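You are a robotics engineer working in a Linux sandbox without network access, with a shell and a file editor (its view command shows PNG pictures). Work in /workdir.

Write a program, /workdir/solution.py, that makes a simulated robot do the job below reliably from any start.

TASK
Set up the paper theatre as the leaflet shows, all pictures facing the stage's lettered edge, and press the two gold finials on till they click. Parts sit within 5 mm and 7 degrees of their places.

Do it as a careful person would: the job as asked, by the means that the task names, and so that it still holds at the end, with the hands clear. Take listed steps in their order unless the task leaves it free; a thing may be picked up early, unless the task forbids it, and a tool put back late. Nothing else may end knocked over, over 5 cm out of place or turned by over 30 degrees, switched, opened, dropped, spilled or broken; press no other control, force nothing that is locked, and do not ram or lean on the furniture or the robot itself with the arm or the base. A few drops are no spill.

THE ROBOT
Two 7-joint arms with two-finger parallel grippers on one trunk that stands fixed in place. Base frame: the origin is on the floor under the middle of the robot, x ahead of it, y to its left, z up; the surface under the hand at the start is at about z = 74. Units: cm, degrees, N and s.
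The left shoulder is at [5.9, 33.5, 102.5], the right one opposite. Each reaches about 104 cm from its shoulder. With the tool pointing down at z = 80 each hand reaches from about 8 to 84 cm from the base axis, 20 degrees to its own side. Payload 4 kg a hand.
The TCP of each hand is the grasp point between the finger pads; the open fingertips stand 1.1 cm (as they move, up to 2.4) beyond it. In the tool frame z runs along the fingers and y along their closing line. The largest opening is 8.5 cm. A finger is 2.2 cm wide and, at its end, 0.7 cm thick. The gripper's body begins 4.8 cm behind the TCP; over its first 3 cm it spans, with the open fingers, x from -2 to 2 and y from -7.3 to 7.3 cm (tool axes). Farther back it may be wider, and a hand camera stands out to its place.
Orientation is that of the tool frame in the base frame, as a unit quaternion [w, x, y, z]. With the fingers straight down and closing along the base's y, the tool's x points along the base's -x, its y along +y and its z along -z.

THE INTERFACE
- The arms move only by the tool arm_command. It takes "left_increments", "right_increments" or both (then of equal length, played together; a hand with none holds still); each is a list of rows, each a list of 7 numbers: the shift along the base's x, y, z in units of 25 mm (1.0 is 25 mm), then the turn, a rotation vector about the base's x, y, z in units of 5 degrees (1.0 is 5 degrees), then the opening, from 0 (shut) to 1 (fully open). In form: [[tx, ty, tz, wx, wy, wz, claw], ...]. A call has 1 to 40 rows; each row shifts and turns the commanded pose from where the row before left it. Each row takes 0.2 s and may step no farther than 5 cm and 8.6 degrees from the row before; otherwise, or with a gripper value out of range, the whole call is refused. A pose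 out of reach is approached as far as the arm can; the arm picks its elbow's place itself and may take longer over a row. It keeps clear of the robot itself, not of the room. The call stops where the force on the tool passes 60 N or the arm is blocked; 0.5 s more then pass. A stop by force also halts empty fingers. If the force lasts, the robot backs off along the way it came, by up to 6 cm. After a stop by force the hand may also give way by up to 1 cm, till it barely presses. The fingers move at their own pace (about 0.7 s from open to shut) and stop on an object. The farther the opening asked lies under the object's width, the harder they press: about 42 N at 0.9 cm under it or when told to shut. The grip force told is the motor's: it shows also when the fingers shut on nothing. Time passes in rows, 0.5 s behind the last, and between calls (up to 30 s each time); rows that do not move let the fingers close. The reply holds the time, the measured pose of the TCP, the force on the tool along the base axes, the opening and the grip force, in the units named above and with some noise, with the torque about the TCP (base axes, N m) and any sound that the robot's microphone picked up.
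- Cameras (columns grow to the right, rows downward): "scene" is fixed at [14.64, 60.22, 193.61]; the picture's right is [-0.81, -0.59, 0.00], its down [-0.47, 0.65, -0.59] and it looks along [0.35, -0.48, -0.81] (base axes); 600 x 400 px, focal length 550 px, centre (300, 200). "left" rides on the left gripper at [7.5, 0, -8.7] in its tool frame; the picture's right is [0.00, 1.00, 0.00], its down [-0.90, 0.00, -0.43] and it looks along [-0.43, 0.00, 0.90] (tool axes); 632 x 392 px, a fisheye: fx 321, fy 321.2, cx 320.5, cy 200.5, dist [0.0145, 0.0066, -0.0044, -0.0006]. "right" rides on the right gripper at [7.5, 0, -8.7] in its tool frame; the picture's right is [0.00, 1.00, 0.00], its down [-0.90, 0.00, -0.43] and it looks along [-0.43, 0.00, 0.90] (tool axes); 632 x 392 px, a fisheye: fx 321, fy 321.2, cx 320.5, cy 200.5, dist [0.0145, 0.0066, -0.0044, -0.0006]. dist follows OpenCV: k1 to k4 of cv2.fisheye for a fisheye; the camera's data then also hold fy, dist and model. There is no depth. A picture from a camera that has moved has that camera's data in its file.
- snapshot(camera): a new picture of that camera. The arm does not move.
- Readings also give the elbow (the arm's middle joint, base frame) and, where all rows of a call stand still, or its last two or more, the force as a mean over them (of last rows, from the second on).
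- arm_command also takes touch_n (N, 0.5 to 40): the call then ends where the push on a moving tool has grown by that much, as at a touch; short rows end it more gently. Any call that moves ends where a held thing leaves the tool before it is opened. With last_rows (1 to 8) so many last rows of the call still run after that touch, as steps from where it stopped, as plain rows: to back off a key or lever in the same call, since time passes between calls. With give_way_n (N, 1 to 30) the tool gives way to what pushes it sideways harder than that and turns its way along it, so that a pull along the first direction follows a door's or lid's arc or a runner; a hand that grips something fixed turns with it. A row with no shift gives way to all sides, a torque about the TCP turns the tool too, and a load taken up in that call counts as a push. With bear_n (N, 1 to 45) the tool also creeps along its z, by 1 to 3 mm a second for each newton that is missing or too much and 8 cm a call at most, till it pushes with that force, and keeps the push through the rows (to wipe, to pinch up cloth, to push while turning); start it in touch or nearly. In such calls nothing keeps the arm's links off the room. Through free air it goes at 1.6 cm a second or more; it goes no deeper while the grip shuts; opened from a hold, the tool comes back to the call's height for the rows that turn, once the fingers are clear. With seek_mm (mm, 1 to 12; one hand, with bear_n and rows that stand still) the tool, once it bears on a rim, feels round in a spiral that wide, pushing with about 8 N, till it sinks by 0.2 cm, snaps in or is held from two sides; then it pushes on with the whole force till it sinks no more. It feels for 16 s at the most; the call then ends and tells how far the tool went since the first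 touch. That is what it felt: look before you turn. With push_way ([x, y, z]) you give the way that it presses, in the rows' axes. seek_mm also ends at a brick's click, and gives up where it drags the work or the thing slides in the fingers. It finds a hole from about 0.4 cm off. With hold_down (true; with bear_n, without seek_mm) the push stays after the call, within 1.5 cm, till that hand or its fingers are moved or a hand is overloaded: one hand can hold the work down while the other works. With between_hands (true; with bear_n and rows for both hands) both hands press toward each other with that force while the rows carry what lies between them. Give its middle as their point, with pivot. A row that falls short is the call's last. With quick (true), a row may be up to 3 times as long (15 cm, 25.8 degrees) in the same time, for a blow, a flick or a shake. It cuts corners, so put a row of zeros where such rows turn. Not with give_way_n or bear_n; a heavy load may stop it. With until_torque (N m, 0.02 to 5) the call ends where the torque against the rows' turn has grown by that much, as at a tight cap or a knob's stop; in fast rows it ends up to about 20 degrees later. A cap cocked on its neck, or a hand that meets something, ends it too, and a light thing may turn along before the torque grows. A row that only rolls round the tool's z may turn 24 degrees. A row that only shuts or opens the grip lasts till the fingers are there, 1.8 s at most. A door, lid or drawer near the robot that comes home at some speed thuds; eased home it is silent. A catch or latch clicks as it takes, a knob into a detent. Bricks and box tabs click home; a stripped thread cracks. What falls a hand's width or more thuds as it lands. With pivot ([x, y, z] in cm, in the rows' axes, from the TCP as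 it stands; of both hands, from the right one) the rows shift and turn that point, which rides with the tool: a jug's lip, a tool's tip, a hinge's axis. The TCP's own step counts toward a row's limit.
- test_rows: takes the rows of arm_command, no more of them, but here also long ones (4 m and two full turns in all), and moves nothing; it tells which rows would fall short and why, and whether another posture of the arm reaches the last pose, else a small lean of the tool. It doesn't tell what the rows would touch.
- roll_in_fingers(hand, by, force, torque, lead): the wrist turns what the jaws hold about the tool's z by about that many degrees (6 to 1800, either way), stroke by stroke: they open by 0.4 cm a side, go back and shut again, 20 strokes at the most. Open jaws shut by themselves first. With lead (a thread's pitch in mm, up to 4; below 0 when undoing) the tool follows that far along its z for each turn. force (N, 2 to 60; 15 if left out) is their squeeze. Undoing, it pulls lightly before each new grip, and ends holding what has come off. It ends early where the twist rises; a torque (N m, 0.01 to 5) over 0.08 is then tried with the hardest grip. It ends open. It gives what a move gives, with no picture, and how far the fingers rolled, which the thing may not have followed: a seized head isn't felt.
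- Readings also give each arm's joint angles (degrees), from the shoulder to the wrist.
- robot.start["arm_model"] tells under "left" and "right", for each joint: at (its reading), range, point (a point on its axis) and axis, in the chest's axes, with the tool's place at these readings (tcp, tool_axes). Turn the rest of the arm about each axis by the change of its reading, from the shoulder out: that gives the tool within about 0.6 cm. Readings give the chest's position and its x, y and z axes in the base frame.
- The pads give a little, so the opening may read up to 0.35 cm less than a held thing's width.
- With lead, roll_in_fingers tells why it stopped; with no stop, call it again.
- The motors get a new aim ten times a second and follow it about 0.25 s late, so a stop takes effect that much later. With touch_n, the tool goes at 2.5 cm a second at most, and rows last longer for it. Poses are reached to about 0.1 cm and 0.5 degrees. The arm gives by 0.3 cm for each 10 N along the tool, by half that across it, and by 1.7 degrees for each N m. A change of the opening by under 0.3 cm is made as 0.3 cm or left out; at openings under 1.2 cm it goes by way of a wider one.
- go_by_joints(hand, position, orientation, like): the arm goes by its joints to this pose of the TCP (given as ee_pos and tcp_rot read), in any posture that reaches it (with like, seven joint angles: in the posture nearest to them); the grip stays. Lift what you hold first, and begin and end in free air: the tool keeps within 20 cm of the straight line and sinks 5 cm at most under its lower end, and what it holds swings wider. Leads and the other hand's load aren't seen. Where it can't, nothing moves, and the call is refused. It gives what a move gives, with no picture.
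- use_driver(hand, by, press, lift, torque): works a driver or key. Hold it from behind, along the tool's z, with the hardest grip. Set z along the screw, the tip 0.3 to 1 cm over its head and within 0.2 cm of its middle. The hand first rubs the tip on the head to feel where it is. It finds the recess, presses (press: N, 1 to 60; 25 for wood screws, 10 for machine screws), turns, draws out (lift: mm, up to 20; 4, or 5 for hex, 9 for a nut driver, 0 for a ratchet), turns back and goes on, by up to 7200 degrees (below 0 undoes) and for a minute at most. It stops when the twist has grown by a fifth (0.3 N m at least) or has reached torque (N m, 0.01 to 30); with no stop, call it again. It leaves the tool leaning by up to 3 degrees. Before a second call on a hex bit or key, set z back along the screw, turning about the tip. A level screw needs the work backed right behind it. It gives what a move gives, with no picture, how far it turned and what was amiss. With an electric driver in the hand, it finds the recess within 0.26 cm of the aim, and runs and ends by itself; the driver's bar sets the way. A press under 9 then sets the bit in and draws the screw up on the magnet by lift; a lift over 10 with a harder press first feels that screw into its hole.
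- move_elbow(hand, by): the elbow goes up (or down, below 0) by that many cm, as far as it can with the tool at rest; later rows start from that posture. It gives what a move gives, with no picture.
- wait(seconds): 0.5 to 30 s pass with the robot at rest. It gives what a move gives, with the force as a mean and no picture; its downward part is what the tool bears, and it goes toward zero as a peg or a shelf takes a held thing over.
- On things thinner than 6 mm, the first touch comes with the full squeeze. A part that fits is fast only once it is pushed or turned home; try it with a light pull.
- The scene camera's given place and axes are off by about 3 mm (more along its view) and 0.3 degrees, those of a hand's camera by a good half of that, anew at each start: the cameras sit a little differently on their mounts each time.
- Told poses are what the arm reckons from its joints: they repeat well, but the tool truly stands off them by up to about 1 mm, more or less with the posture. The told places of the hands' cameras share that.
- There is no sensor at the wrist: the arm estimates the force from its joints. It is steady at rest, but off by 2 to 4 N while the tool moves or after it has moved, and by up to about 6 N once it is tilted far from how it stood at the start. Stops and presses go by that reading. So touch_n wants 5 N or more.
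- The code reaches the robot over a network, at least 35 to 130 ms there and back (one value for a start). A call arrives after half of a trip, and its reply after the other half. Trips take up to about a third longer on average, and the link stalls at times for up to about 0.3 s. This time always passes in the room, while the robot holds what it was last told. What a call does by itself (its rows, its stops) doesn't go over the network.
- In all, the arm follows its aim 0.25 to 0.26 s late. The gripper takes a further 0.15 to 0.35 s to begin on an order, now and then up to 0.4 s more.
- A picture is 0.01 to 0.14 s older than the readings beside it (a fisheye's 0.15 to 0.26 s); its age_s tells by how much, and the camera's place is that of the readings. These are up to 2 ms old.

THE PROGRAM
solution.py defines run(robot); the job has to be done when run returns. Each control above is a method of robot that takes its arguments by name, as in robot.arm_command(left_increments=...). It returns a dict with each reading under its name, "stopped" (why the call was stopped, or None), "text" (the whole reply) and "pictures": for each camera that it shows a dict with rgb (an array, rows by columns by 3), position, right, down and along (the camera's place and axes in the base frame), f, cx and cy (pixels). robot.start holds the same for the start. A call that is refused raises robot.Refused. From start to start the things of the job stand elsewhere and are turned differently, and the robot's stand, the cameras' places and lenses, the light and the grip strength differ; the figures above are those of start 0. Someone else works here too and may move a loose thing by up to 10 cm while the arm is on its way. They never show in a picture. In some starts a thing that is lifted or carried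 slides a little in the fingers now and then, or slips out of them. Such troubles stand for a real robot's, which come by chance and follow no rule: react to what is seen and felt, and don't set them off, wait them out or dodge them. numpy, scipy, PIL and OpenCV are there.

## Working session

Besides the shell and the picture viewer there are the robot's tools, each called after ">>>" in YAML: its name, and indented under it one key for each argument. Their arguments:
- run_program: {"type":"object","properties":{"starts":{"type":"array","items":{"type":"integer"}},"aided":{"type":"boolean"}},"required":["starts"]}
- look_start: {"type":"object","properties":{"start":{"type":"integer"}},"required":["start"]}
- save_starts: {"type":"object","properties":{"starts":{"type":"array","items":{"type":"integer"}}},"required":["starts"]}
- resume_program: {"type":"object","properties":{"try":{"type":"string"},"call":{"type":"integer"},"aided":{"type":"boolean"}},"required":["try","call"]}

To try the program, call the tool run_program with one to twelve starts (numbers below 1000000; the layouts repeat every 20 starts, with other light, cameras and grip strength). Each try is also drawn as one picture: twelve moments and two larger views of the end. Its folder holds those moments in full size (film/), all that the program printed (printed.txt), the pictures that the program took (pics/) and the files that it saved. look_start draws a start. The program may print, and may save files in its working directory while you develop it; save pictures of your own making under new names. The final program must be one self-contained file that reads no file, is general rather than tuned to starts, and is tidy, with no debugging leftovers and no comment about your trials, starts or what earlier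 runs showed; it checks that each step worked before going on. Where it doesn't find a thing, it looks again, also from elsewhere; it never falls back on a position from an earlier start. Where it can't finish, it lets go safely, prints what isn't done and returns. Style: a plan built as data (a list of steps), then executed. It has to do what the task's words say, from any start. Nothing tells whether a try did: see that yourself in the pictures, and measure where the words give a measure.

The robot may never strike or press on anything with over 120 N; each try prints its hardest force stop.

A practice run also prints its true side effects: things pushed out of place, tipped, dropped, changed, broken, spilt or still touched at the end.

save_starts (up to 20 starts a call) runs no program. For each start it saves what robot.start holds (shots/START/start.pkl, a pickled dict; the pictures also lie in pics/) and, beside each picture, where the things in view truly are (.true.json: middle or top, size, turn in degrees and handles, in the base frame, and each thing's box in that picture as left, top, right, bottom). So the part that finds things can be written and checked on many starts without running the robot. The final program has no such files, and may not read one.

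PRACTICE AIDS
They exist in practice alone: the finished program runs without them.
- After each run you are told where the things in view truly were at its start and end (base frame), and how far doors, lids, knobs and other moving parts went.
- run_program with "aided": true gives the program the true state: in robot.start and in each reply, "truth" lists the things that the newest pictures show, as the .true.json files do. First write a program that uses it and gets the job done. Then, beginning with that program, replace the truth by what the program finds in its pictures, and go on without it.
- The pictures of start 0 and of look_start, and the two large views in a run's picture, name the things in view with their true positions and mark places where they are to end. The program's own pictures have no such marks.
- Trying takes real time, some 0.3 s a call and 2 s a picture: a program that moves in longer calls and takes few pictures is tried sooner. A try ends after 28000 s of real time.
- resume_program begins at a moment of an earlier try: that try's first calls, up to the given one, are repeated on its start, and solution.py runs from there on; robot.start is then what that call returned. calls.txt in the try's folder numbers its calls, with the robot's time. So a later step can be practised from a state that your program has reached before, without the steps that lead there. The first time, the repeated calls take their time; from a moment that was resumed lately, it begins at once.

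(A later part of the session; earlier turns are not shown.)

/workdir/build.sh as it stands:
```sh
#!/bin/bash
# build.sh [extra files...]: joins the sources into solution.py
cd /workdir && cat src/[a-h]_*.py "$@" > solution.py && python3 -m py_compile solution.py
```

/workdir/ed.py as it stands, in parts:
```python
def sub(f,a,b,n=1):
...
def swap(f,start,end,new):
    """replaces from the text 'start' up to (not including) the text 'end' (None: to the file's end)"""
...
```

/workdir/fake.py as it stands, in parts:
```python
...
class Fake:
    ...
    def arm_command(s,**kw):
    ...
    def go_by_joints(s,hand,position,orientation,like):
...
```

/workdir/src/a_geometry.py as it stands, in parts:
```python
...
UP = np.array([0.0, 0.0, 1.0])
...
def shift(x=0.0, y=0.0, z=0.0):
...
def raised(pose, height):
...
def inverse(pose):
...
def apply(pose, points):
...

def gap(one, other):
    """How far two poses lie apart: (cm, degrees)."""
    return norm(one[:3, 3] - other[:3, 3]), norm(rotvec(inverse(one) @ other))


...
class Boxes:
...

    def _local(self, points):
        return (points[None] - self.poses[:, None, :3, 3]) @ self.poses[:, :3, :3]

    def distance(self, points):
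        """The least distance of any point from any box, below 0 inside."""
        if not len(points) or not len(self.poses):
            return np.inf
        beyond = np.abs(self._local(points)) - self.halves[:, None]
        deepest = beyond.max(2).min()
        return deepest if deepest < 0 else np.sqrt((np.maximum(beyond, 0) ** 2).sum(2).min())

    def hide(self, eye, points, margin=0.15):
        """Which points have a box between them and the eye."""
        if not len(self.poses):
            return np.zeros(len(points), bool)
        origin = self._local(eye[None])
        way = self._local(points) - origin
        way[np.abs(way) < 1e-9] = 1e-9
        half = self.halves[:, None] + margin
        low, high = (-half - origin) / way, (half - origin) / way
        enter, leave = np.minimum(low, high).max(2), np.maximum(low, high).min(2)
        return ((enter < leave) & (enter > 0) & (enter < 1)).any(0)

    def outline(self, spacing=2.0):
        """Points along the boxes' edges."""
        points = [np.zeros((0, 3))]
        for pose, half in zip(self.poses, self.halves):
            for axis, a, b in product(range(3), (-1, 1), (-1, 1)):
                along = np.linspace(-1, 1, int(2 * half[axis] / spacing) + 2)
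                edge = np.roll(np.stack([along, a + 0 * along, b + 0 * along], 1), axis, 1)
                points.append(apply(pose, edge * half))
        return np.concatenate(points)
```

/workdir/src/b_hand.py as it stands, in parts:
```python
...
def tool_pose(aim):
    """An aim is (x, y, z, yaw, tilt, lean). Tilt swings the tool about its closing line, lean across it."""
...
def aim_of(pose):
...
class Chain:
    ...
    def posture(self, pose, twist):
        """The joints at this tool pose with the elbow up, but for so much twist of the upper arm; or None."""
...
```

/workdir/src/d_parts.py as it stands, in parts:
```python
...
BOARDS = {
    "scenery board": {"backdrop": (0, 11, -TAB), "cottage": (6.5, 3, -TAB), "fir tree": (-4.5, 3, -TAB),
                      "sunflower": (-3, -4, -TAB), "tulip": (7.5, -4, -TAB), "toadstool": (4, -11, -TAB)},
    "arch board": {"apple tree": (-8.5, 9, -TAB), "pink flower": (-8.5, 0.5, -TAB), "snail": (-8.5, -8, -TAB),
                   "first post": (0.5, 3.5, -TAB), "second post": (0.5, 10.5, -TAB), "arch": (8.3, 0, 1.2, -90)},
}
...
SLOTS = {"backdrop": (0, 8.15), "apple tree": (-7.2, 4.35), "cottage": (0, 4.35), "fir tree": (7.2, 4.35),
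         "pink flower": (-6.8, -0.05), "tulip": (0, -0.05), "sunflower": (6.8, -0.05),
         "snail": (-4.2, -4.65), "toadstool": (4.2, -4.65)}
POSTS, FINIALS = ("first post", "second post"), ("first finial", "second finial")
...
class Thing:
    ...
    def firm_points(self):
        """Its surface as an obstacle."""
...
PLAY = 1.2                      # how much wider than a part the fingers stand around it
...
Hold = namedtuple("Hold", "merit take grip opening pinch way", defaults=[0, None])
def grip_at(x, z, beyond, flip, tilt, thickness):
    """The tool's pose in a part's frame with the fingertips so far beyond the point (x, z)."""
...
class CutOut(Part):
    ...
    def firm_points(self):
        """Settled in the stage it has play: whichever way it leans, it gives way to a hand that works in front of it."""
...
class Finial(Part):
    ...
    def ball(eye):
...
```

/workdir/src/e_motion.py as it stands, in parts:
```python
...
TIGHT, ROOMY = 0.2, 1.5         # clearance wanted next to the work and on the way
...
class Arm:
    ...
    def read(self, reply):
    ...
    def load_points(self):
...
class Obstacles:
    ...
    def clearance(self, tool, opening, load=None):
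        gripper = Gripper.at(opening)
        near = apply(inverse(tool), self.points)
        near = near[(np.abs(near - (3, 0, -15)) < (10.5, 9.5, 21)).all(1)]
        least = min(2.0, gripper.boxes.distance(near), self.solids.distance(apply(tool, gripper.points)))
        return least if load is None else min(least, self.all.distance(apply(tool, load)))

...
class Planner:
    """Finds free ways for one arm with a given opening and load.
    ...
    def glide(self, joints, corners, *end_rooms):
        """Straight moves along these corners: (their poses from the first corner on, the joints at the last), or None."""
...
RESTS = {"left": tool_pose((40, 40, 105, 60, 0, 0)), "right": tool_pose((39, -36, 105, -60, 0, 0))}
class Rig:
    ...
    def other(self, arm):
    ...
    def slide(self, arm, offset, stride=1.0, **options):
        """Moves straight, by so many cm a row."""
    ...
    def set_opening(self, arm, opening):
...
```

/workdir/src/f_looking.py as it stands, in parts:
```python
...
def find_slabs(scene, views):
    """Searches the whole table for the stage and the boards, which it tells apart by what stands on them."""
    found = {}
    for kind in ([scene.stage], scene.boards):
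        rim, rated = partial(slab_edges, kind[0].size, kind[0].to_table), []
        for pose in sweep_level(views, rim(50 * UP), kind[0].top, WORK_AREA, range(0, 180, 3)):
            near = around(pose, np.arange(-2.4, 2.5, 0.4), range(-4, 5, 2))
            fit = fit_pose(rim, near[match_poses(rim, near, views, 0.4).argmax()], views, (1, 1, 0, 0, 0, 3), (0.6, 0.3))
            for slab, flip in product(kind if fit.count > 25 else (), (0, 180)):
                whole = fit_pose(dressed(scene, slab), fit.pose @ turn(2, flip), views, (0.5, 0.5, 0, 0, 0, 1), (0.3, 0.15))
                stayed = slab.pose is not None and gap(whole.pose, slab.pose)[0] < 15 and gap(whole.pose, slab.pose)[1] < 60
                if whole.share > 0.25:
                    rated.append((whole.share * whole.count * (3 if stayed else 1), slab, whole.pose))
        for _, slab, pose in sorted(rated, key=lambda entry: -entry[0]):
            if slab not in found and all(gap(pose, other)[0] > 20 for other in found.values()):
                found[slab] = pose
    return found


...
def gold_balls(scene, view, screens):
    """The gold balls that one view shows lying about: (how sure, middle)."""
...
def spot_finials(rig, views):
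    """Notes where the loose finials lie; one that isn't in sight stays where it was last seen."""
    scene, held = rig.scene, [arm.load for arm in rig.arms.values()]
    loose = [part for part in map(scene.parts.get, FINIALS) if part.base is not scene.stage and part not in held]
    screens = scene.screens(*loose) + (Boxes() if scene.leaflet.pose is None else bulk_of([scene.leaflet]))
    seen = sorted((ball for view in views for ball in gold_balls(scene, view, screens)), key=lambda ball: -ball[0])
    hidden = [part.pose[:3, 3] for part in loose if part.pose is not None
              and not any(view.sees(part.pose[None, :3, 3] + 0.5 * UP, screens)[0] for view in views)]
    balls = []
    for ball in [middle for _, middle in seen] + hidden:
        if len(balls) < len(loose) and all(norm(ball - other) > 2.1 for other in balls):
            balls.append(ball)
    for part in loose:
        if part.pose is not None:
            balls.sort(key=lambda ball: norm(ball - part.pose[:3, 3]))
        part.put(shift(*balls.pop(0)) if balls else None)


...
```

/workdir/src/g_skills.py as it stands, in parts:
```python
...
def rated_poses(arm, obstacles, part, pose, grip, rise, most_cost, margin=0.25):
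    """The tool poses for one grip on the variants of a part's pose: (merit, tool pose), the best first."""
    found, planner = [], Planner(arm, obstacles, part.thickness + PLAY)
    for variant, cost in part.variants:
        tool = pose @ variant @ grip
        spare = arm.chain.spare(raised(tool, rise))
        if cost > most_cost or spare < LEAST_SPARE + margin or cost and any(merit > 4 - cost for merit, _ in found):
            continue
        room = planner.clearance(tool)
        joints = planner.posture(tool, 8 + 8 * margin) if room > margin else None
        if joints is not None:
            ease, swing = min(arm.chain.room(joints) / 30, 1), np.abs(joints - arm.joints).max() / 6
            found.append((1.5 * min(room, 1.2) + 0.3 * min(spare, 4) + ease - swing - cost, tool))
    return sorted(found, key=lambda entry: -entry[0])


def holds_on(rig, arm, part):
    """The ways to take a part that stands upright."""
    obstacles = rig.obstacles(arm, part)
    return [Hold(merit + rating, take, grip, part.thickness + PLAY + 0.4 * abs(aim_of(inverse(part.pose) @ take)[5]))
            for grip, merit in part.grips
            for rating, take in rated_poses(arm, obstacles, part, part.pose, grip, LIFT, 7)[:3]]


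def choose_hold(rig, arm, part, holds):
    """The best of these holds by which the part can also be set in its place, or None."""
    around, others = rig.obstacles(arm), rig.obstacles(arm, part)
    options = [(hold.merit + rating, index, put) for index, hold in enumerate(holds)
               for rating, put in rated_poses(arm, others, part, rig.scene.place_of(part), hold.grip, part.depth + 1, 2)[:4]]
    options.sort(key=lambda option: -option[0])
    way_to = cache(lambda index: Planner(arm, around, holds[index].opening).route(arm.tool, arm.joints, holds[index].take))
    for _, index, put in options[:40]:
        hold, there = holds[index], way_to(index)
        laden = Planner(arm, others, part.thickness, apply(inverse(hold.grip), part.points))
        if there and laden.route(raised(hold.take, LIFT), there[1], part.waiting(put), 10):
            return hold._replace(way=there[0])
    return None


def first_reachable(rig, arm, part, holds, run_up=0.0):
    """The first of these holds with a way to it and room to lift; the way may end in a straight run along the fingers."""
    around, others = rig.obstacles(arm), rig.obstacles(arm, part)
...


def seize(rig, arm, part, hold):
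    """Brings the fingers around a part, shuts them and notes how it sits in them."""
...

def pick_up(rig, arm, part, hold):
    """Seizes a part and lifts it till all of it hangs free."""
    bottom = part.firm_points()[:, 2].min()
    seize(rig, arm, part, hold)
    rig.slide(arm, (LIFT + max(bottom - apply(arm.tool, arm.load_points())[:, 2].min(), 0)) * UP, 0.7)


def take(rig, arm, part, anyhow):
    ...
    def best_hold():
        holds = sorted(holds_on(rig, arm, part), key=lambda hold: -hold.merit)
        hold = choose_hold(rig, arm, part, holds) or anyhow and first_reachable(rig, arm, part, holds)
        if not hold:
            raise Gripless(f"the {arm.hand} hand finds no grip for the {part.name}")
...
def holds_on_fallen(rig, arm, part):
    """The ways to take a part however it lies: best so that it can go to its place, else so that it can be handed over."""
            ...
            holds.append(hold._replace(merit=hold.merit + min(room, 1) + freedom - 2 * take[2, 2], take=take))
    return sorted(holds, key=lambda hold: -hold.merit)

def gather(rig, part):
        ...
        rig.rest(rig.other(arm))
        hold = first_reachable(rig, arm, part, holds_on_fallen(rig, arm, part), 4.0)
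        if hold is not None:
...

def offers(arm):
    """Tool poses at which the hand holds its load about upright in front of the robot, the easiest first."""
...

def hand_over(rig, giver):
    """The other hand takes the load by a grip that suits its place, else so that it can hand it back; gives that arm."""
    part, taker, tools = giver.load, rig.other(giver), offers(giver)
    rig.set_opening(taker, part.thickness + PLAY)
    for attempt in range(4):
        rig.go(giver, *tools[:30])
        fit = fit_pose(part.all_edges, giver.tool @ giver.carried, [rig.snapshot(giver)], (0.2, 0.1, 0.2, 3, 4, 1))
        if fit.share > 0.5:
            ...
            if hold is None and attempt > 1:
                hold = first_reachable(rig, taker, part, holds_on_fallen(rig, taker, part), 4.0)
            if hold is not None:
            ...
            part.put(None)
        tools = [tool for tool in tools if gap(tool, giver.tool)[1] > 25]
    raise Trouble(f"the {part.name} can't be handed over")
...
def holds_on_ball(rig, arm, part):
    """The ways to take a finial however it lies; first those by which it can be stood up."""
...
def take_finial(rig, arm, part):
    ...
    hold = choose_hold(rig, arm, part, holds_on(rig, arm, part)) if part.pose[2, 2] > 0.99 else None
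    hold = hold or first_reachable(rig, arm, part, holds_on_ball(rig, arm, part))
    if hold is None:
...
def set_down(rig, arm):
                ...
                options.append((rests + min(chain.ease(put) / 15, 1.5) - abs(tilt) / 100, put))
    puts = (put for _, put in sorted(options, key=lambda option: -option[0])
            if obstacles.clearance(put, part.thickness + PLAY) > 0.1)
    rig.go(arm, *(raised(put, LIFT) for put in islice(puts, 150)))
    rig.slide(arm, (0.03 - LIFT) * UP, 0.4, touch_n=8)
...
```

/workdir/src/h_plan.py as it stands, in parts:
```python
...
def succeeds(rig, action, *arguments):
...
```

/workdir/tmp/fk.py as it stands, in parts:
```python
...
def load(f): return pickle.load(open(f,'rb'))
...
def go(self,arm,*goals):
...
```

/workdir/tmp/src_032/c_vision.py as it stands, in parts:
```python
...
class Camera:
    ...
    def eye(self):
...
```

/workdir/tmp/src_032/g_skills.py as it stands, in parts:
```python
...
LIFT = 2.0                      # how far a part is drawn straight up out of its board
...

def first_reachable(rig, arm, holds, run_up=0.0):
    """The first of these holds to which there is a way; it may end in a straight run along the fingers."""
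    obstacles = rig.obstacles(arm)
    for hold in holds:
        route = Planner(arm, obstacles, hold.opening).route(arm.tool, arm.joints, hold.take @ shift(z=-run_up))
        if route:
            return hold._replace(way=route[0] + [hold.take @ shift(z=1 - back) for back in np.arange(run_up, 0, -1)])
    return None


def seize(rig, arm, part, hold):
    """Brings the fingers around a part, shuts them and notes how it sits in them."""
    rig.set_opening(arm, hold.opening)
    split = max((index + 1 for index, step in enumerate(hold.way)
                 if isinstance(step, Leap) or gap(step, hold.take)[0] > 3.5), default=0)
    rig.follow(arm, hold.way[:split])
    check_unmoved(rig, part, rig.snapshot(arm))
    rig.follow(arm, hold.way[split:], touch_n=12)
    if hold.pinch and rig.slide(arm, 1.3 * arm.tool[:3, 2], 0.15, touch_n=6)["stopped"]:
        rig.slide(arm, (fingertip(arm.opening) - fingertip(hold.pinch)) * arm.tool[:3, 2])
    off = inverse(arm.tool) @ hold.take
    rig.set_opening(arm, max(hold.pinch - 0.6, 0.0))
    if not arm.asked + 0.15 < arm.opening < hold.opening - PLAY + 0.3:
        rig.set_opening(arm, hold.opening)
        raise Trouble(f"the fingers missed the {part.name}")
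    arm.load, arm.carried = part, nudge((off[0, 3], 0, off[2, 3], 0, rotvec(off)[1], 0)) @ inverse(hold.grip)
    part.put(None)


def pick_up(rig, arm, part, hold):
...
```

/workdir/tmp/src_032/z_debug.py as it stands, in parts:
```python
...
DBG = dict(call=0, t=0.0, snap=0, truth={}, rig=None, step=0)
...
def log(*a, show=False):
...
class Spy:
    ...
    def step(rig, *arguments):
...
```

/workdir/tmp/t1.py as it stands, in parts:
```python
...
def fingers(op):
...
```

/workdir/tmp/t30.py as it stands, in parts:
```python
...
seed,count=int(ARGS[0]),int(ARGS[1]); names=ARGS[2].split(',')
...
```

```bash
cd /workdir && cat > tmp/e.py <<'EOF'
from ed import *
swap('a','''    def _local(self, points):''','''    def outline''','''    def _local(self, points):
        """The points in each box's frame, indexed by box, axis and point."""
        return self.poses[:, :3, :3].swapaxes(1, 2) @ (np.ascontiguousarray(points.T) - self.poses[:, :3, 3:])

    def distance(self, points):
        """The least distance of any point from any box, below 0 inside."""
        if not len(points) or not len(self.poses):
            return np.inf
        beyond = np.abs(self._local(points)) - self.halves[..., None]
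        deepest = beyond.max(1).min()
        return deepest if deepest < 0 else np.sqrt((np.maximum(beyond, 0) ** 2).sum(1).min())

    def hide(self, eye, points, margin=0.15):
        """Which points have a box between them and the eye."""
        if not len(self.poses):
            return np.zeros(len(points), bool)
        origin = self._local(eye[None])
        way = self._local(points) - origin
        way[np.abs(way) < 1e-9] = 1e-9
        half = self.halves[..., None] + margin
        low, high = (-half - origin) / way, (half - origin) / way
        enter, leave = np.minimum(low, high).max(1), np.maximum(low, high).min(1)
        return ((enter < leave) & (enter > 0) & (enter < 1)).any(0)

''')
sub('e','''        near = apply(inverse(tool), self.points)
        near = near[(np.abs(near - (3, 0, -15)) < (10.5, 9.5, 21)).all(1)]
''','''        x, y, z = near = apply(inverse(tool), self.points).T
        near = near.T[(np.abs(x - 3) < 10.5) & (np.abs(y) < 9.5) & (np.abs(z + 15) < 21)]
''')
EOF
PYTHONPATH=$PYTHONPATH:/workdir python3 tmp/e.py; grep -n "_local" src/*.py; export OMP_NUM_THREADS=1; python3 -m cProfile -s tottime tmp/t30.py 103 1 arch | head -24 | cut -c1-150
```

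```text
src/a_geometry.py:130:    def _local(self, points):
src/a_geometry.py:138:        beyond = np.abs(self._local(points)) - self.halves[..., None]
src/a_geometry.py:146:        origin = self._local(eye[None])
src/a_geometry.py:147:        way = self._local(points) - origin
103 031_start153 arch [ 60.5 -37.7  76.7] up [ 0.5 -0.8 -0.3] front [-0.1  0.2 -1. ]
     seize right [ 57.9 -41.4  78.8  31.9   0.   15.1] pinch 4.4 merit 1.6 grip [ -4.2   2.5   2.2  -0.    0.  -90. ]
     seize left [ 38.9   3.1 115.  -15.    9.    0. ] pinch 0 merit 5.5 grip [  8.3  -0.    3.9 180.   54.    0. ]
     seize right [ 44.2 -14.  100.1 105.    0.    0. ] pinch 0 merit 11.0 grip [-0.  0.  4. -0.  0.  0.]
     OK robot 186 cpu 62
         25735056 function calls (25561667 primitive calls) in 63.094 seconds

   Ordered by: internal time

   ncalls  tottime  percall  cumtime  percall filename:lineno(function)
   219994   12.874    0.000   27.583    0.000 a_geometry.py:134(distance)
   179102    7.774    0.000    8.097    0.000 a_geometry.py:130(_local)
  1433856    7.089    0.000    7.089    0.000 {method 'reduce' of 'numpy.ufunc' objects}
   129222    4.848    0.000    6.510    0.000 b_hand.py:86(forward)
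   305238    3.779    0.000    3.859    0.000 a_geometry.py:77(apply)
    61792    1.831    0.000   32.052    0.001 e_motion.py:132(clearance)
   399641    1.486    0.000    2.507    0.000 _linalg.py:2623(norm)
   116294    1.360    0.000    2.352    0.000 function_base.py:26(linspace)
    20707    1.226    0.000    8.600    0.000 b_hand.py:137(follow)
   610255    1.151    0.000    1.582    0.000 _twodim_base_impl.py:176(eye)
    80818    1.151    0.000    1.151    0.000 {Rodrigues}
   189000    1.039    0.000    1.519    0.000 a_geometry.py:70(inverse)
    65790    1.028    0.000    3.380    0.000 numeric.py:1556(cross)
   171060    0.851    0.000    1.238    0.000 a_geometry.py:40(turn)
```

```bash
cd /workdir && export OMP_NUM_THREADS=1; (timeout 570 python3 tmp/t30.py 200 48 cottage,fir_tree,apple_tree,tulip,sunflower,pink_flower,toadstool,snail > tmp/a1.txt 2>&1 &  timeout 570 python3 tmp/t30.py 300 48 backdrop,arch,first_post > tmp/a2.txt 2>&1; wait); cat > tmp/sum.py <<'EOF'
import sys,re,collections
C=collections.defaultdict(list)
for f in sys.argv[1:]:
    for blk in re.split(r'\n(?=\d)',open(f).read()):
        L=blk.strip().split('\n'); m=re.match(r'(\d+) (\S+) ([a-z ]+) \[',L[0])
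        if not m: continue
        ok=L[-1].strip().startswith('OK'); C[m[3]].append(str(blk.count('seize')) if ok else 'X')
        if not ok: print(re.sub(' +',' ',L[0])[:110],'|',blk.count('seize'),L[-1].strip()[8:150])
for k,v in C.items(): print(k,''.join(v))
EOF
python3 tmp/sum.py tmp/a1.txt tmp/a2.txt
```

```text
226 031_start146 apple tree [ 78.3 -28. 75.9] up [-0.5 0.8 0.1] front [ 0.2 -0. 1. ] | 0 no hand finds a grip on the fallen apple tree robot 4 cpu 1 ['set_part', 'gather']
233 031_start153 fir tree [84.1 38.8 75. ] up [ 0.8 -0.6 -0.2] front [-0.2 0. -1. ] | 0 no hand finds a grip on the fallen fir tree robot 10 cpu 1 ['set_part', 'gather']
238 031_start149 toadstool [45.6 23.6 75.1] up [0.3 0.9 0.2] front [-0.3 -0. 0.9] | 1 the left hand has no free way robot 32 cpu 1 ['set_part', 'hand_over', 'go', 'go']
300 033_start173 backdrop [74.3 35.8 75.8] up [0. 1. 0.] front [ 0. 0. -1.] | 0 no hand finds a grip on the fallen backdrop robot 3 cpu 1 ['set_part', 'gather']
303 033_start174 backdrop [70.1 32.4 75.8] up [ 0.1 -1. 0. ] front [-0. 0. 1.] | 0 no hand finds a grip on the fallen backdrop robot 4 cpu 1 ['set_part', 'gather']
306 031_start146 backdrop [77.1 33.8 75.8] up [-0.1 1. 0. ] front [ 0. -0. 1.] | 0 no hand finds a grip on the fallen backdrop robot 11 cpu 1 ['set_part', 'gather']
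310 033_start178 arch [ 63.7 -41.7 76.7] up [-1. -0.1 -0.3] front [ 0.3 0. -1. ] | 1 the right hand has no free way robot 40 cpu 2 ['set_part', 'hand_over', 'go', 'go']
315 031_start155 backdrop [79.2 26.7 75.8] up [-0.3 -1. 0. ] front [ 0.1 -0. 1. ] | 0 no hand finds a grip on the fallen backdrop robot 8 cpu 1 ['set_part', 'gather']
318 031_start149 backdrop [78.8 37.2 75.4] up [-1. 0.1 0.1] front [0.1 0. 1. ] | 0 no hand finds a grip on the fallen backdrop robot 15 cpu 1 ['set_part', 'gather']
321 033_start176 backdrop [73.1 35.3 75.8] up [-0. -1. 0.] front [0. 0. 1.] | 0 no hand finds a grip on the fallen backdrop robot 4 cpu 1 ['set_part', 'gather']
324 033_start176 backdrop [71.6 32.8 75.8] up [-0.2 1. 0. ] front [-0. 0. -1.] | 0 no hand finds a grip on the fallen backdrop robot 4 cpu 1 ['set_part', 'gather']
327 031_start149 backdrop [75.4 29.2 75.8] up [1. 0.1 0. ] front [ 0. 0. -1.] | 0 no hand finds a grip on the fallen backdrop robot 15 cpu 1 ['set_part', 'gather']
330 031_start146 backdrop [84.2 39.9 75.6] up [-1. -0.2 0.1] front [ 0.1 -0. 1. ] | 0 no hand finds a grip on the fallen backdrop robot 11 cpu 1 ['set_part', 'gather']
333 033_start163 backdrop [78.6 28.2 75.8] up [ 0.3 -0.9 0. ] front [ 0. -0. -1.] | 0 no hand finds a grip on the fallen backdrop robot 8 cpu 1 ['set_part', 'gather']
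336 031_start149 backdrop [71.9 36.5 75.8] up [-0.8 0.5 0. ] front [-0. 0. -1.] | 0 no hand finds a grip on the fallen backdrop robot 15 cpu 1 ['set_part', 'gather']
339 033_start178 backdrop [78. 36.4 75.5] up [ 0.5 -0.8 -0. ] front [0.1 0. 1. ] | 0 no hand finds a grip on the fallen backdrop robot 3 cpu 1 ['set_part', 'gather']
345 033_start172 backdrop [76. 34. 75.8] up [-1. -0.1 0. ] front [-0. -0. -1.] | 0 no hand finds a grip on the fallen backdrop robot 3 cpu 1 ['set_part', 'gather']
cottage 222222
fir tree 2222X2
apple tree 222X22
tulip 122222
sunflower 222222
pink flower 222222
toadstool 2222X2
snail 222222
backdrop XXX22XXXXXXXXX2X
arch 222X222222222232
first post 1112112121121212
```

```bash
cd /workdir && cat > tmp/t31.py <<'EOF'
import glob,re
for f in sorted(glob.glob('/workdir/runs/0[23]*/log.txt')):
    L=[l for l in open(f) if re.match(r'\[ *\d+ +\d+\] (arm_|go_b|TROUBLE)',l)]
    for i,l in enumerate(L):
        if 'slipped' in l:
            j=i-1
            while j>0 and not re.search(r'arm_ . 1 ',L[j]): j-=1
            def s(l):
                m=re.match(r'\[ *\d+ +(\d+)\] (\w+) . (\d+) .*?\[ *([-\d.]+) +([-\d.]+) +([-\d.]+) [^\]]*\] F',l); 
                m2=re.findall(r'\[ *([-\d.]+) +([-\d.]+) +([-\d.]+) [^\]]*\] F',l)[0]
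                return f"{m[2][0]}{m[3]}@{m[1]}({','.join(str(round(float(x))) for x in m2)})"
            print(f.split('/')[-2],l.split('the ')[1].split(' slipped')[0],' '.join(s(x) for x in L[j:i] if 'TROUBLE' not in x)[:130])
EOF
python3 tmp/t31.py
```

```text
021_start104 backdrop a1@358(76,36,89) a3@359(76,36,91) a9@363(74,36,107)
021_start108 pink flower a1@321(64,-24,83) a3@322(64,-24,85)
021_start109 second finial a1@810(33,-22,77) a3@812(33,-22,79) g0@815(38,-20,86)
022_start109 second finial a10@908(40,40,105) g0@923(33,-33,78)
023_start109 second finial a10@908(40,40,105) g0@924(33,-33,78)
024_start122 snail a1@567(41,-8,100)
026_start120 tulip a1@310(62,-2,90)
026_start120 first finial a1@761(33,-33,82)
026_start127 second finial a1@907(39,-32,82)
026_start134 sunflower a1@304(59,14,94)
027_start136 toadstool a1@335(51,24,86)
027_start144 sunflower a1@343(59,26,89)
031_start152 tulip a1@279(61,24,99)
031_start153 second finial a1@939(34,-28,79)
031_start156 first finial a1@690(34,-28,89)
033_start171 backdrop a1@298(75,29,95)
033_start173 toadstool a1@488(54,29,100)
033_start174 second post a1@419(74,-32,102)
033_start174 second finial a1@767(42,-18,86)
033_start174 second finial a1@879(45,-12,88)
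033_start176 toadstool a1@372(52,24,86)
033_start176 first post a1@804(56,-20,96)
033_start176 first post a1@1115(39,0,117)
033_start177 tulip a1@294(58,24,92)
033_start177 first post a1@645(68,-29,96)
```

```bash
cd /workdir && export OMP_NUM_THREADS=1; WHY=2 python3 tmp/t30.py 238 1 toadstool | cut -c1-200; WHY=2 python3 tmp/t30.py 310 1 arch | cut -c1-200;  WHY=2 python3 tmp/t30.py 102 1 backdrop | cut -c1-200; python3 -c "
import pickle;s=pickle.load(open('shots/0/start.pkl','rb'));print(s['arm_model']['left']['range'],s['arm_model']['right']['range'])"
```

```text
238 031_start149 toadstool [45.6 23.6 75.1] up [0.3 0.9 0.2] front [-0.3 -0.   0.9]
     seize left [ 44.7  23.1  77.1  52.9  27.4 -13.4] pinch 5.4 merit 1.2 grip [ -0.1  -2.2   2.8  90.  104.   15. ]
goals 0
     TROUBLE the left hand has no free way robot 32 cpu 2 ['set_part', 'hand_over', 'go', 'go']
310 033_start178 arch [ 63.7 -41.7  76.7] up [-1.  -0.1 -0.3] front [ 0.3  0.  -1. ]
     seize right [ 62.5 -46.1  78.8  98.7   0.  -14.9] pinch 4.4 merit 1.5 grip [  4.2   2.5   2.2  90.  -90.   90. ]
goals 6
from [ 40.   0.  97. -90. -90.  45.] J [   3.   52.    0.  127.  -93.   90. -137.] clear 0.34 link 14.6 to [ 40.   0.  97. -60. -90.  45.] clear -0.13 spare 23.1
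  twist 0 (array([   7.,   58.,    0.,   95.,  -69.,  100., -160.]), 15, np.float64(8.6))
  twist -15 (array([  -2.,   59.,  -15.,   95.,  -63.,   90., -165.]), 10, np.float64(8.6))
   lbbxbbbbbbbbbxbxxx 
from [ 40.   0.  97. -90. -90.  45.] J [   3.   52.    0.  127.  -93.   90. -137.] clear 0.34 link 14.6 to [ 40.   0.  97. 120.  90.  45.] clear -0.17 spare 23.0
  twist 0 (array([  7.,  58.,   0.,  95., -69., 100., -70.]), 17, np.float64(8.6))
  twist -15 (array([ -2.,  59., -15.,  95., -63.,  90., -75.]), 27, np.float64(8.6))
   lbbxbbbbbbbbbxbxxx 
     TROUBLE the right hand has no free way robot 40 cpu 3 ['set_part', 'hand_over', 'go', 'go']
102 031_start146 backdrop [69.2 23.5 76.3] up [ 0.1  1.  -0.1] front [-0.  -0.1 -1. ]
     seize left [  58.6   17.7   78.2 -106.6    6.7   41.2] pinch 0 merit 3.2 grip [ 11.5   0.    3.7  -0.  -72.    0. ]
goals 60
from [  58.6   17.7   94.6 -106.6    6.7   41.2] J [ -11.   23.  -27.  119. -143.    1.   62.] clear 2.0 link 22.5 to [ 36.  10. 101.  -0. -72.   0.] clear 2.0 spare 9.0
  twist 0 (array([ 21.,  58.,   0.,  59., -27., 131., 155.]), -14, np.float64(17.6))
  twist -15 (array([ 15.,  59., -15.,  58., -21., 128., 147.]), -11, np.float64(17.6))
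from [  58.6   17.7   94.6 -106.6    6.7   41.2] J [ -11.   23.  -27.  119. -143.    1.   62.] clear 2.0 link 22.5 to [ 36.  10. 101.  30. -72.   0.] clear 2.0 spare 16.7
  twist 0 (array([  8.,  49.,   0.,  80., -40., 113., 148.]), 4, np.float64(20.1))
  twist -15 (array([  0.,  50., -15.,  80., -34., 108., 141.]), 9, np.float64(20.1))
   loooooooooxoooxoxxooxoxoxxoxxoxxxxxx 
     TROUBLE the left hand has no free way robot 32 cpu 11 ['set_part', 'inspect_load', 'go', 'go']
[[-175.0, 175.0], [-126.0, 126.0], [-175.0, 175.0], [2.0, 145.0], [-175.0, 175.0], [-117.0, 117.0], [-175.0, 175.0]] [[-175.0, 175.0], [-126.0, 126.0], [-175.0, 175.0], [2.0, 145.0], [-175.0, 175.0], [-117.0, 117.0], [-175.0, 175.0]]
```

```bash
cd /workdir && cat > tmp/e.py <<'EOF'
from ed import *
swap('g','''def first_reachable(''','''def seize''','''def first_reachable(rig, arm, holds, run_up=0.0):
    """The first of these holds to which there is a way; it may end in a straight run along the fingers."""
    obstacles = rig.obstacles(arm)
    for hold in islice(holds, 50):
        route = Planner(arm, obstacles, hold.opening).route(arm.tool, arm.joints, hold.take @ shift(z=-run_up))
        if route:
            return hold._replace(way=route[0] + [hold.take @ shift(z=1 - back) for back in np.arange(run_up, 0, -1)])
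    return None


def lift_for(part, hold):
    """How far the tool has to rise, in this hold, for all of the part to hang free."""
    sag = part.firm_points()[:, 2].min() - apply(hold.take @ inverse(hold.grip), part.points)[:, 2].min()
    return LIFT + max(sag, 0)


def liftable(rig, arm, part, holds):
    """Those of these holds in which the part can be lifted and carried off."""
    others = rig.obstacles(arm, part)
    for hold in holds[:200]:
        bare, laden = (Planner(arm, others, hold.opening - PLAY, load)
                       for load in (None, apply(inverse(hold.grip), part.points)))
        joints, high = bare.posture(hold.take, 8), raised(hold.take, lift_for(part, hold))
        lift = joints is not None and bare.glide(joints, (aim_of(hold.take), aim_of(high)), TIGHT, TIGHT)
        if lift and laden.route(high, lift[1], RESTS[arm.hand]):
            yield hold


''')
sub('g','''    """Seizes a part and lifts it till all of it hangs free."""
    bottom = part.firm_points()[:, 2].min()
    seize(rig, arm, part, hold)
    rig.slide(arm, (LIFT + max(bottom - apply(arm.tool, arm.load_points())[:, 2].min(), 0)) * UP, 0.7)
''','''    lift = lift_for(part, hold)
    seize(rig, arm, part, hold)
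    rig.slide(arm, lift * UP, 0.7)
''')
sub('g','''        holds = sorted(holds_on(rig, arm, part), key=lambda hold: -hold.merit)
        hold = choose_hold(rig, arm, part, holds) or anyhow and first_reachable(rig, arm, part, holds)
''','''        holds = holds_on(rig, arm, part)
        hold = choose_hold(rig, arm, part, holds) or anyhow and first_reachable(rig, arm, liftable(rig, arm, part, holds))
''')
sub('g','''    return [Hold(merit + rating, take, grip, part.thickness + PLAY + 0.4 * abs(aim_of(inverse(part.pose) @ take)[5]))
            for grip, merit in part.grips
            for rating, take in rated_poses(arm, obstacles, part, part.pose, grip, LIFT, 7)[:3]]
''','''    return best_first(
        Hold(merit + rating, take, grip, part.thickness + PLAY + 0.4 * abs(aim_of(inverse(part.pose) @ take)[5]))
        for grip, merit in part.grips for rating, take in rated_poses(arm, obstacles, part, part.pose, grip, LIFT, 7)[:3])
''')
sub('a','''def gap(one, other):''','''def best_first(rated):
    """Sorts tuples that begin with a merit."""
    return sorted(rated, key=lambda entry: -entry[0])


def gap(one, other):''')
sub('g','''    return sorted(found, key=lambda entry: -entry[0])''','''    return best_first(found)''')
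sub('g','''    return sorted(holds, key=lambda hold: -hold.merit)''','''    return best_first(holds)''',0)
sub('g','''    options.sort(key=lambda option: -option[0])
''','')
sub('g','''in options[:40]:''','''in best_first(options)[:40]:''')
sub('g','''    puts = (put for _, put in sorted(options, key=lambda option: -option[0])
            if obstacles.clearance(put, part.thickness + PLAY) > 0.1)
''','''    puts = (put for _, put in best_first(options) if obstacles.clearance(put, part.thickness + PLAY) > 0.1)
''')
sub('f','''sorted(rated, key=lambda entry: -entry[0])''','''best_first(rated)''',0)
sub('f','''sorted((ball for view in views for ball in gold_balls(scene, view, screens)), key=lambda ball: -ball[0])''','''best_first(ball for view in views for ball in gold_balls(scene, view, screens))''')
sub('g','''first_reachable(rig, arm, part, holds_on_fallen(rig, arm, part), 4.0)''','''first_reachable(rig, arm, liftable(rig, arm, part, holds_on_fallen(rig, arm, part)), 4.0)''')
sub('g','''first_reachable(rig, taker, part, holds_on_fallen(rig, taker, part), 4.0)''','''first_reachable(rig, taker, holds_on_fallen(rig, taker, part), 4.0)''')
sub('g','''first_reachable(rig, arm, part, holds_on_ball(rig, arm, part))''','''first_reachable(rig, arm, liftable(rig, arm, part, holds_on_ball(rig, arm, part)))''')
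swap('g','''def offers(arm):''','''def hand_over''','''def offers(giver, taker):
    """Tool poses at which a hand holds its load's top out to the other one, the easiest for both first."""
    side, rated = giver.side, []
    for (x, y, z), *angles in product(((40, 0, 98), (44, -5, 103)), range(0, 360, 20), range(-90, 91, 18), range(-60, 61, 20)):
        tool = tool_pose((x, side * y, z, *angles))
        top = tool @ giver.carried @ grip_at(0, giver.load.points[:, 2].max(), 3, 0, 0, 0)
        if top[2, 2] < -0.3 and side * tool[1, 2] < 0.1 and side * top[1, 2] > -0.3:
            ease = min(giver.chain.ease(tool), taker.chain.ease(top))
            if ease > 12:
                rated.append((min(ease, 35) / 15 - tool[2, 2] - top[2, 2] - side * (tool - top)[1, 2] / 2 - x / 8, tool))
    return [tool for _, tool in best_first(rated)]


''')
sub('g','''    part, taker, tools = giver.load, rig.other(giver), offers(giver)
    rig.set_opening(taker, part.thickness + PLAY)
    for attempt in range(4):
        rig.go(giver, *tools[:30])
''','''    part, taker = giver.load, rig.other(giver)
    tools = offers(giver, taker)
    rig.set_opening(taker, part.thickness + PLAY)
    for attempt in range(5):
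        rig.go(giver, *tools[:60])
''')
sub('g','''if gap(tool, giver.tool)[1] > 25]''','''if gap(tool, giver.tool)[1] > 35]''')
EOF
PYTHONPATH=$PYTHONPATH:/workdir python3 tmp/e.py; export OMP_NUM_THREADS=1; (timeout 570 python3 tmp/t30.py 200 64 cottage,fir_tree,apple_tree,tulip,sunflower,pink_flower,toadstool,snail > tmp/a1.txt 2>&1 &  (timeout 400 python3 tmp/t30.py 300 48 arch,arch,first_post; for k in 102 104 309 312 342; do python3 tmp/t30.py $k 1 backdrop; done) > tmp/a2.txt 2>&1; wait); python3 tmp/sum.py tmp/a1.txt tmp/a2.txt; grep -h "OK" tmp/a1.txt tmp/a2.txt | awk '{r+=$3;c+=$5;n++} END{print r/n,c/n}'
```

```text
220 033_start175 sunflower [55.9 32.4 75.8] up [-0.9 -0.5 0. ] front [-0. -0. -1.] | 0 start175 sunflower [55.9 32.4 75.8] up [-0.9 -0.5  0. ] front [-0. -0. -1.]
318 031_start149 arch [ 73.7 -40.1 76.7] up [-1. 0.1 -0.3] front [-0.3 0. 1. ] | 0 start149 arch [ 73.7 -40.1  76.7] up [-1.   0.1 -0.3] front [-0.3  0.   1. ]
cottage 222
fir tree 222
apple tree 222
tulip 122
sunflower 22X
pink flower 22
toadstool 22
snail 22
arch 322222222222X
first post 111211
backdrop 12222
104.326 23.2558
```

```bash
cd /workdir && cat tmp/a1.txt | cut -c1-140 | sed 's/  */ /g' | head -50; grep -h OK tmp/a2.txt | awk '{printf "%s/%s ",$3,$5}'
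```

```text
200 031_start155 cottage [64.2 -6.6 77.2] up [0.8 0.6 0. ] front [-0. -0. 1.]
 seize right [ 62.8 -7.5 79.4 -145.4 0. 0. ] pinch 5.4 merit 4.2 grip [ -0. -2.3 4.4 -90. -90. 0. ]
 seize left [ 36.9 1.1 101.9 18.2 21.4 -13.7] pinch 0 merit 5.3 grip [ 0.9 0. 9.4 -0. -20. 0. ]
 OK robot 131 cpu 16
201 031_start146 fir tree [58.3 2. 77.2] up [ 0.6 -0.8 0. ] front [ 0. -0. -1.]
 seize left [ 55.5 5.8 79.3 126.7 0. -0. ] pinch 5.9 merit 3.6 grip [ -0. 2.2 2.8 90. -90. -0. ]
 seize right [ 35.3 -1.8 106.7 -23.7 20.9 16.9] pinch 0 merit 8.0 grip [-0. 0. 12.8 -0. 0. 0. ]
 OK robot 80 cpu 30
202 033_start175 apple tree [ 79.9 -34.7 75.8] up [ 0.6 -0.8 0. ] front [ 0. -0. -1.]
 seize right [ 77.6 -32. 78.5 -50.3 0. -0. ] pinch 1.4 merit 4.0 grip [ -0. 2.7 4. -90. 90. -0. ]
 seize left [ 35.4 1.1 105. -143.9 -37. 1. ] pinch 0 merit 7.5 grip [ 0.9 0. 12.6 -0. -18. 0. ]
 OK robot 135 cpu 38
203 033_start163 tulip [58.2 10.9 77.2] up [-0.9 0.3 0. ] front [ 0. -0. 1.]
 seize left [ 56.4 13. 78.1 34.1 0. -55. ] pinch 0 merit 5.1 grip [ 1.8 0. 8.1 -0. -36. 0. ]
 OK robot 78 cpu 6
204 031_start147 sunflower [49.3 40.2 75.8] up [0.1 1. 0. ] front [ 0. 0. -1.]
 seize left [49.2 38.5 78.2 86.7 0. -0. ] pinch 4.7 merit 3.9 grip [ -0. 2.4 3.6 -90. 90. -0. ]
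 seize right [ 38.8 -2.3 102.5 -23.7 -19.1 16.9] pinch 0 merit 4.4 grip [ 1.6 0. 8.3 -0. -40. 0. ]
 OK robot 109 cpu 43
205 031_start148 pink flower [ 59.2 -29.3 75.8] up [-0.2 -1. 0. ] front [-0. -0. -1.]
 seize right [ 59.6 -27.6 78.2 -103.2 0. -0. ] pinch 4.7 merit 3.9 grip [ -0. 2.4 3.6 -90. 90. -0. ]
 seize left [ 37. 1.6 103. 23.7 20.9 -16.9] pinch 0 merit 5.2 grip [ 0. -0. 9.5 180. 0. 0. ]
 OK robot 91 cpu 11
206 033_start177 toadstool [43.8 25.3 74.2] up [ 1. -0.1 0. ] front [ 0. -0. -1.]
 seize left [43.3 25.3 76.4 -6.7 0. -0. ] pinch 5.5 merit 3.6 grip [ -0. 2.3 2.8 -90. 90. -0. ]
 seize right [ 38.3 -1.2 100.4 -23.7 20.9 16.9] pinch 0 merit 5.9 grip [-0. 0. 5.8 -0. 0. 0. ]
 OK robot 103 cpu 24
207 031_start152 snail [53.5 -4.9 77.2] up [-0.8 0.6 0. ] front [-0. 0. -1.]
 seize right [ 54.2 -5.3 79.3 115.7 0. 0. ] pinch 6.1 merit 3.0 grip [ 0. 2.2 2.4 -90. 90. 30. ]
 seize left [ 38.6 2. 100.1 -144. -0.2 33.5] pinch 0 merit 9.3 grip [-2.5 0. 4.2 -0. 54. 0. ]
 OK robot 118 cpu 30
208 031_start152 cottage [65.5 21.1 75.8] up [-0.9 -0.5 0. ] front [-0. -0. -1.]
 seize left [66.9 21.9 78. 29.6 0. -0. ] pinch 5.4 merit 4.2 grip [ -0. 2.3 4.4 90. -90. -0. ]
 seize right [ 38.2 -1.2 100.7 156.3 -20.9 -16.9] pinch 0 merit 10.8 grip [ 0. -0. 7.7 180. 0. 0. ]
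 OK robot 108 cpu 27
209 033_start172 fir tree [67.7 24.1 75.8] up [-1. -0.1 0. ] front [0. 0. 1.]
 seize left [69.6 24.3 78.1 5.6 0. 0. ] pinch 5.0 merit 4.0 grip [ -0. -2.4 5.6 -90. -90. 0. ]
 seize right [ 37.1 -1.9 103.9 -23.7 10.9 16.9] pinch 0 merit 4.7 grip [ -0.5 0. 12.4 180. -10. 0. ]
 OK robot 93 cpu 36
210 031_start156 apple tree [ 69.3 -21.6 76.4] up [ 0.3 -0.9 -0.1] front [-0. 0.1 -1. ]
 seize right [ 68.1 -18.7 79.6 109.1 7.6 -2. ] pinch 1.4 merit 4.2 grip [ -0. 2.7 4. 90. -90. -0. ]
 seize left [ 35.6 2.2 105.4 23.7 20.9 -16.9] pinch 0 merit 6.0 grip [ 0. -0. 12.7 180. 0. 0. ]
 OK robot 109 cpu 42
211 031_start152 tulip [65.4 26.1 75.8] up [0.5 0.9 0. ] front [-0. -0. 1.]
 seize left [ 64.6 24.7 78.2 -119.5 0. 0. ] pinch 4.7 merit 4.0 grip [ -0. -2.4 3.6 -90. -90. 0. ]
 seize right [ 37.2 -1.6 102.5 -23.7 20.9 16.9] pinch 0 merit 5.8 grip [ 0. -0. 9. 180. 0. 0.]
 OK robot 82 cpu 33
212 031_start148 sunflower [63. 30.8 75.8] up [1. 0. 0.] front [-0. -0. 1.]
 seize left [ 61.2 30.7 78.2 -177.4 0. 0. ] pinch 4.7 merit 3.9 grip [ -0. -2.4 3.6 -90. -90. 0. ]
 seize right [ 38.4 -2.1 102.6 156.3 9.1 -16.9] pinch 0 merit 4.4 grip [-1.3 0. 8.6 -0. 30. 0. ]
178/34 114/46 75/4 166/16 95/17 64/5 103/48 130/10 61/5 120/57 125/5 93/17 125/31 101/30 49/6 107/23 174/6 55/7 65/3 138/16 129/23 123/22 113/27 
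```

```bash
cd /workdir && cat > src/z_drop.py <<'EOF'


# ================================================================ PRACTICE: drops parts on purpose to exercise the recovery
CHANCES = dict(backdrop=0.5, card=0.6, post=0.8, arch=0.5, finial=0.4)


class Dropper:
    def __init__(self, robot):
        self.r, self.Refused, self.start = robot, robot.Refused, robot.start
        rs = np.random.RandomState(int(robot.start['pictures']['scene']['rgb'].sum()) % 2 ** 31)
        kinds = dict(backdrop=['backdrop'], card=[n for n in SLOTS if n != 'backdrop'], post=POSTS, arch=['arch'], finial=FINIALS)
        self.due = {str(rs.choice(kinds[k])): rs.uniform(0.7, 4.0) for k, p in CHANCES.items() if rs.rand() < p}
        log('DROPS', self.due, show=True)

    def __getattr__(self, name):
        def call(**kw):
            h = kw.get('hand') or ('left' if 'left_increments' in kw else 'right')
            arm = DBG['rig'] and DBG['rig'].arms[h]
            if name not in ('arm_command', 'go_by_joints') or 'touch_n' in kw or arm.load is None or arm.load.name not in self.due:
                return getattr(self.r, name)(**kw)
            part, key = arm.load.name, h + '_increments'
            wide = (arm.opening + 0.9) / 8.5
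            k = int(self.due[part] / 0.2)
            if name == 'arm_command' and k >= len(kw[key]):
                self.due[part] -= 0.2 * len(kw[key])
                return self.r.arm_command(**kw)
            del self.due[part]
            log('DROPPING', part)
            if name == 'arm_command':
                self.r.arm_command(**{key: [r if i < k else [*r[:6], wide] for i, r in enumerate(kw[key])] + [[0] * 6 + [wide]] * 3})
            else:
                self.r.arm_command(**{key: [[0] * 6 + [wide]] * 4})
                self.r.go_by_joints(**kw)
                DBG['call'] += 1
            DBG['call'] += 1
            return self.r.arm_command(**{key: [[0] * 6 + [arm.asked / 8.5]]})
        return call


ATTEMPTS = 4
_carry_out, GIVEN_UP = carry_out, []
def carry_out(rig, step):
    if GIVEN_UP and (step[0].__name__ == 'check_theatre' or 'backdrop' in GIVEN_UP and step[-1] in BOARDS['scenery board']):
        return True
    if _carry_out(rig, step):
        return True
    log('GIVEN UP', step[1:], show=True)
    GIVEN_UP.append(step[-1])
    return step[-1] in SLOTS and succeeds(rig, clear_hands)


_run2 = run
def run(robot):
    _run2(Dropper(robot))
EOF
./build.sh src/z_debug.py src/z_drop.py; export OMP_NUM_THREADS=1; (python3 fake.py q 11 > tmp/o1.txt 2>&1 & python3 fake.py q 4 > tmp/o2.txt 2>&1; wait); cat tmp/o1.txt tmp/o2.txt
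```

```text
start 11: robot 660 s, cpu 16 s, snaps 81 elbows 35 lays 3 []
start 4: robot 906 s, cpu 34 s, snaps 81 elbows 61 lays 2 []
```

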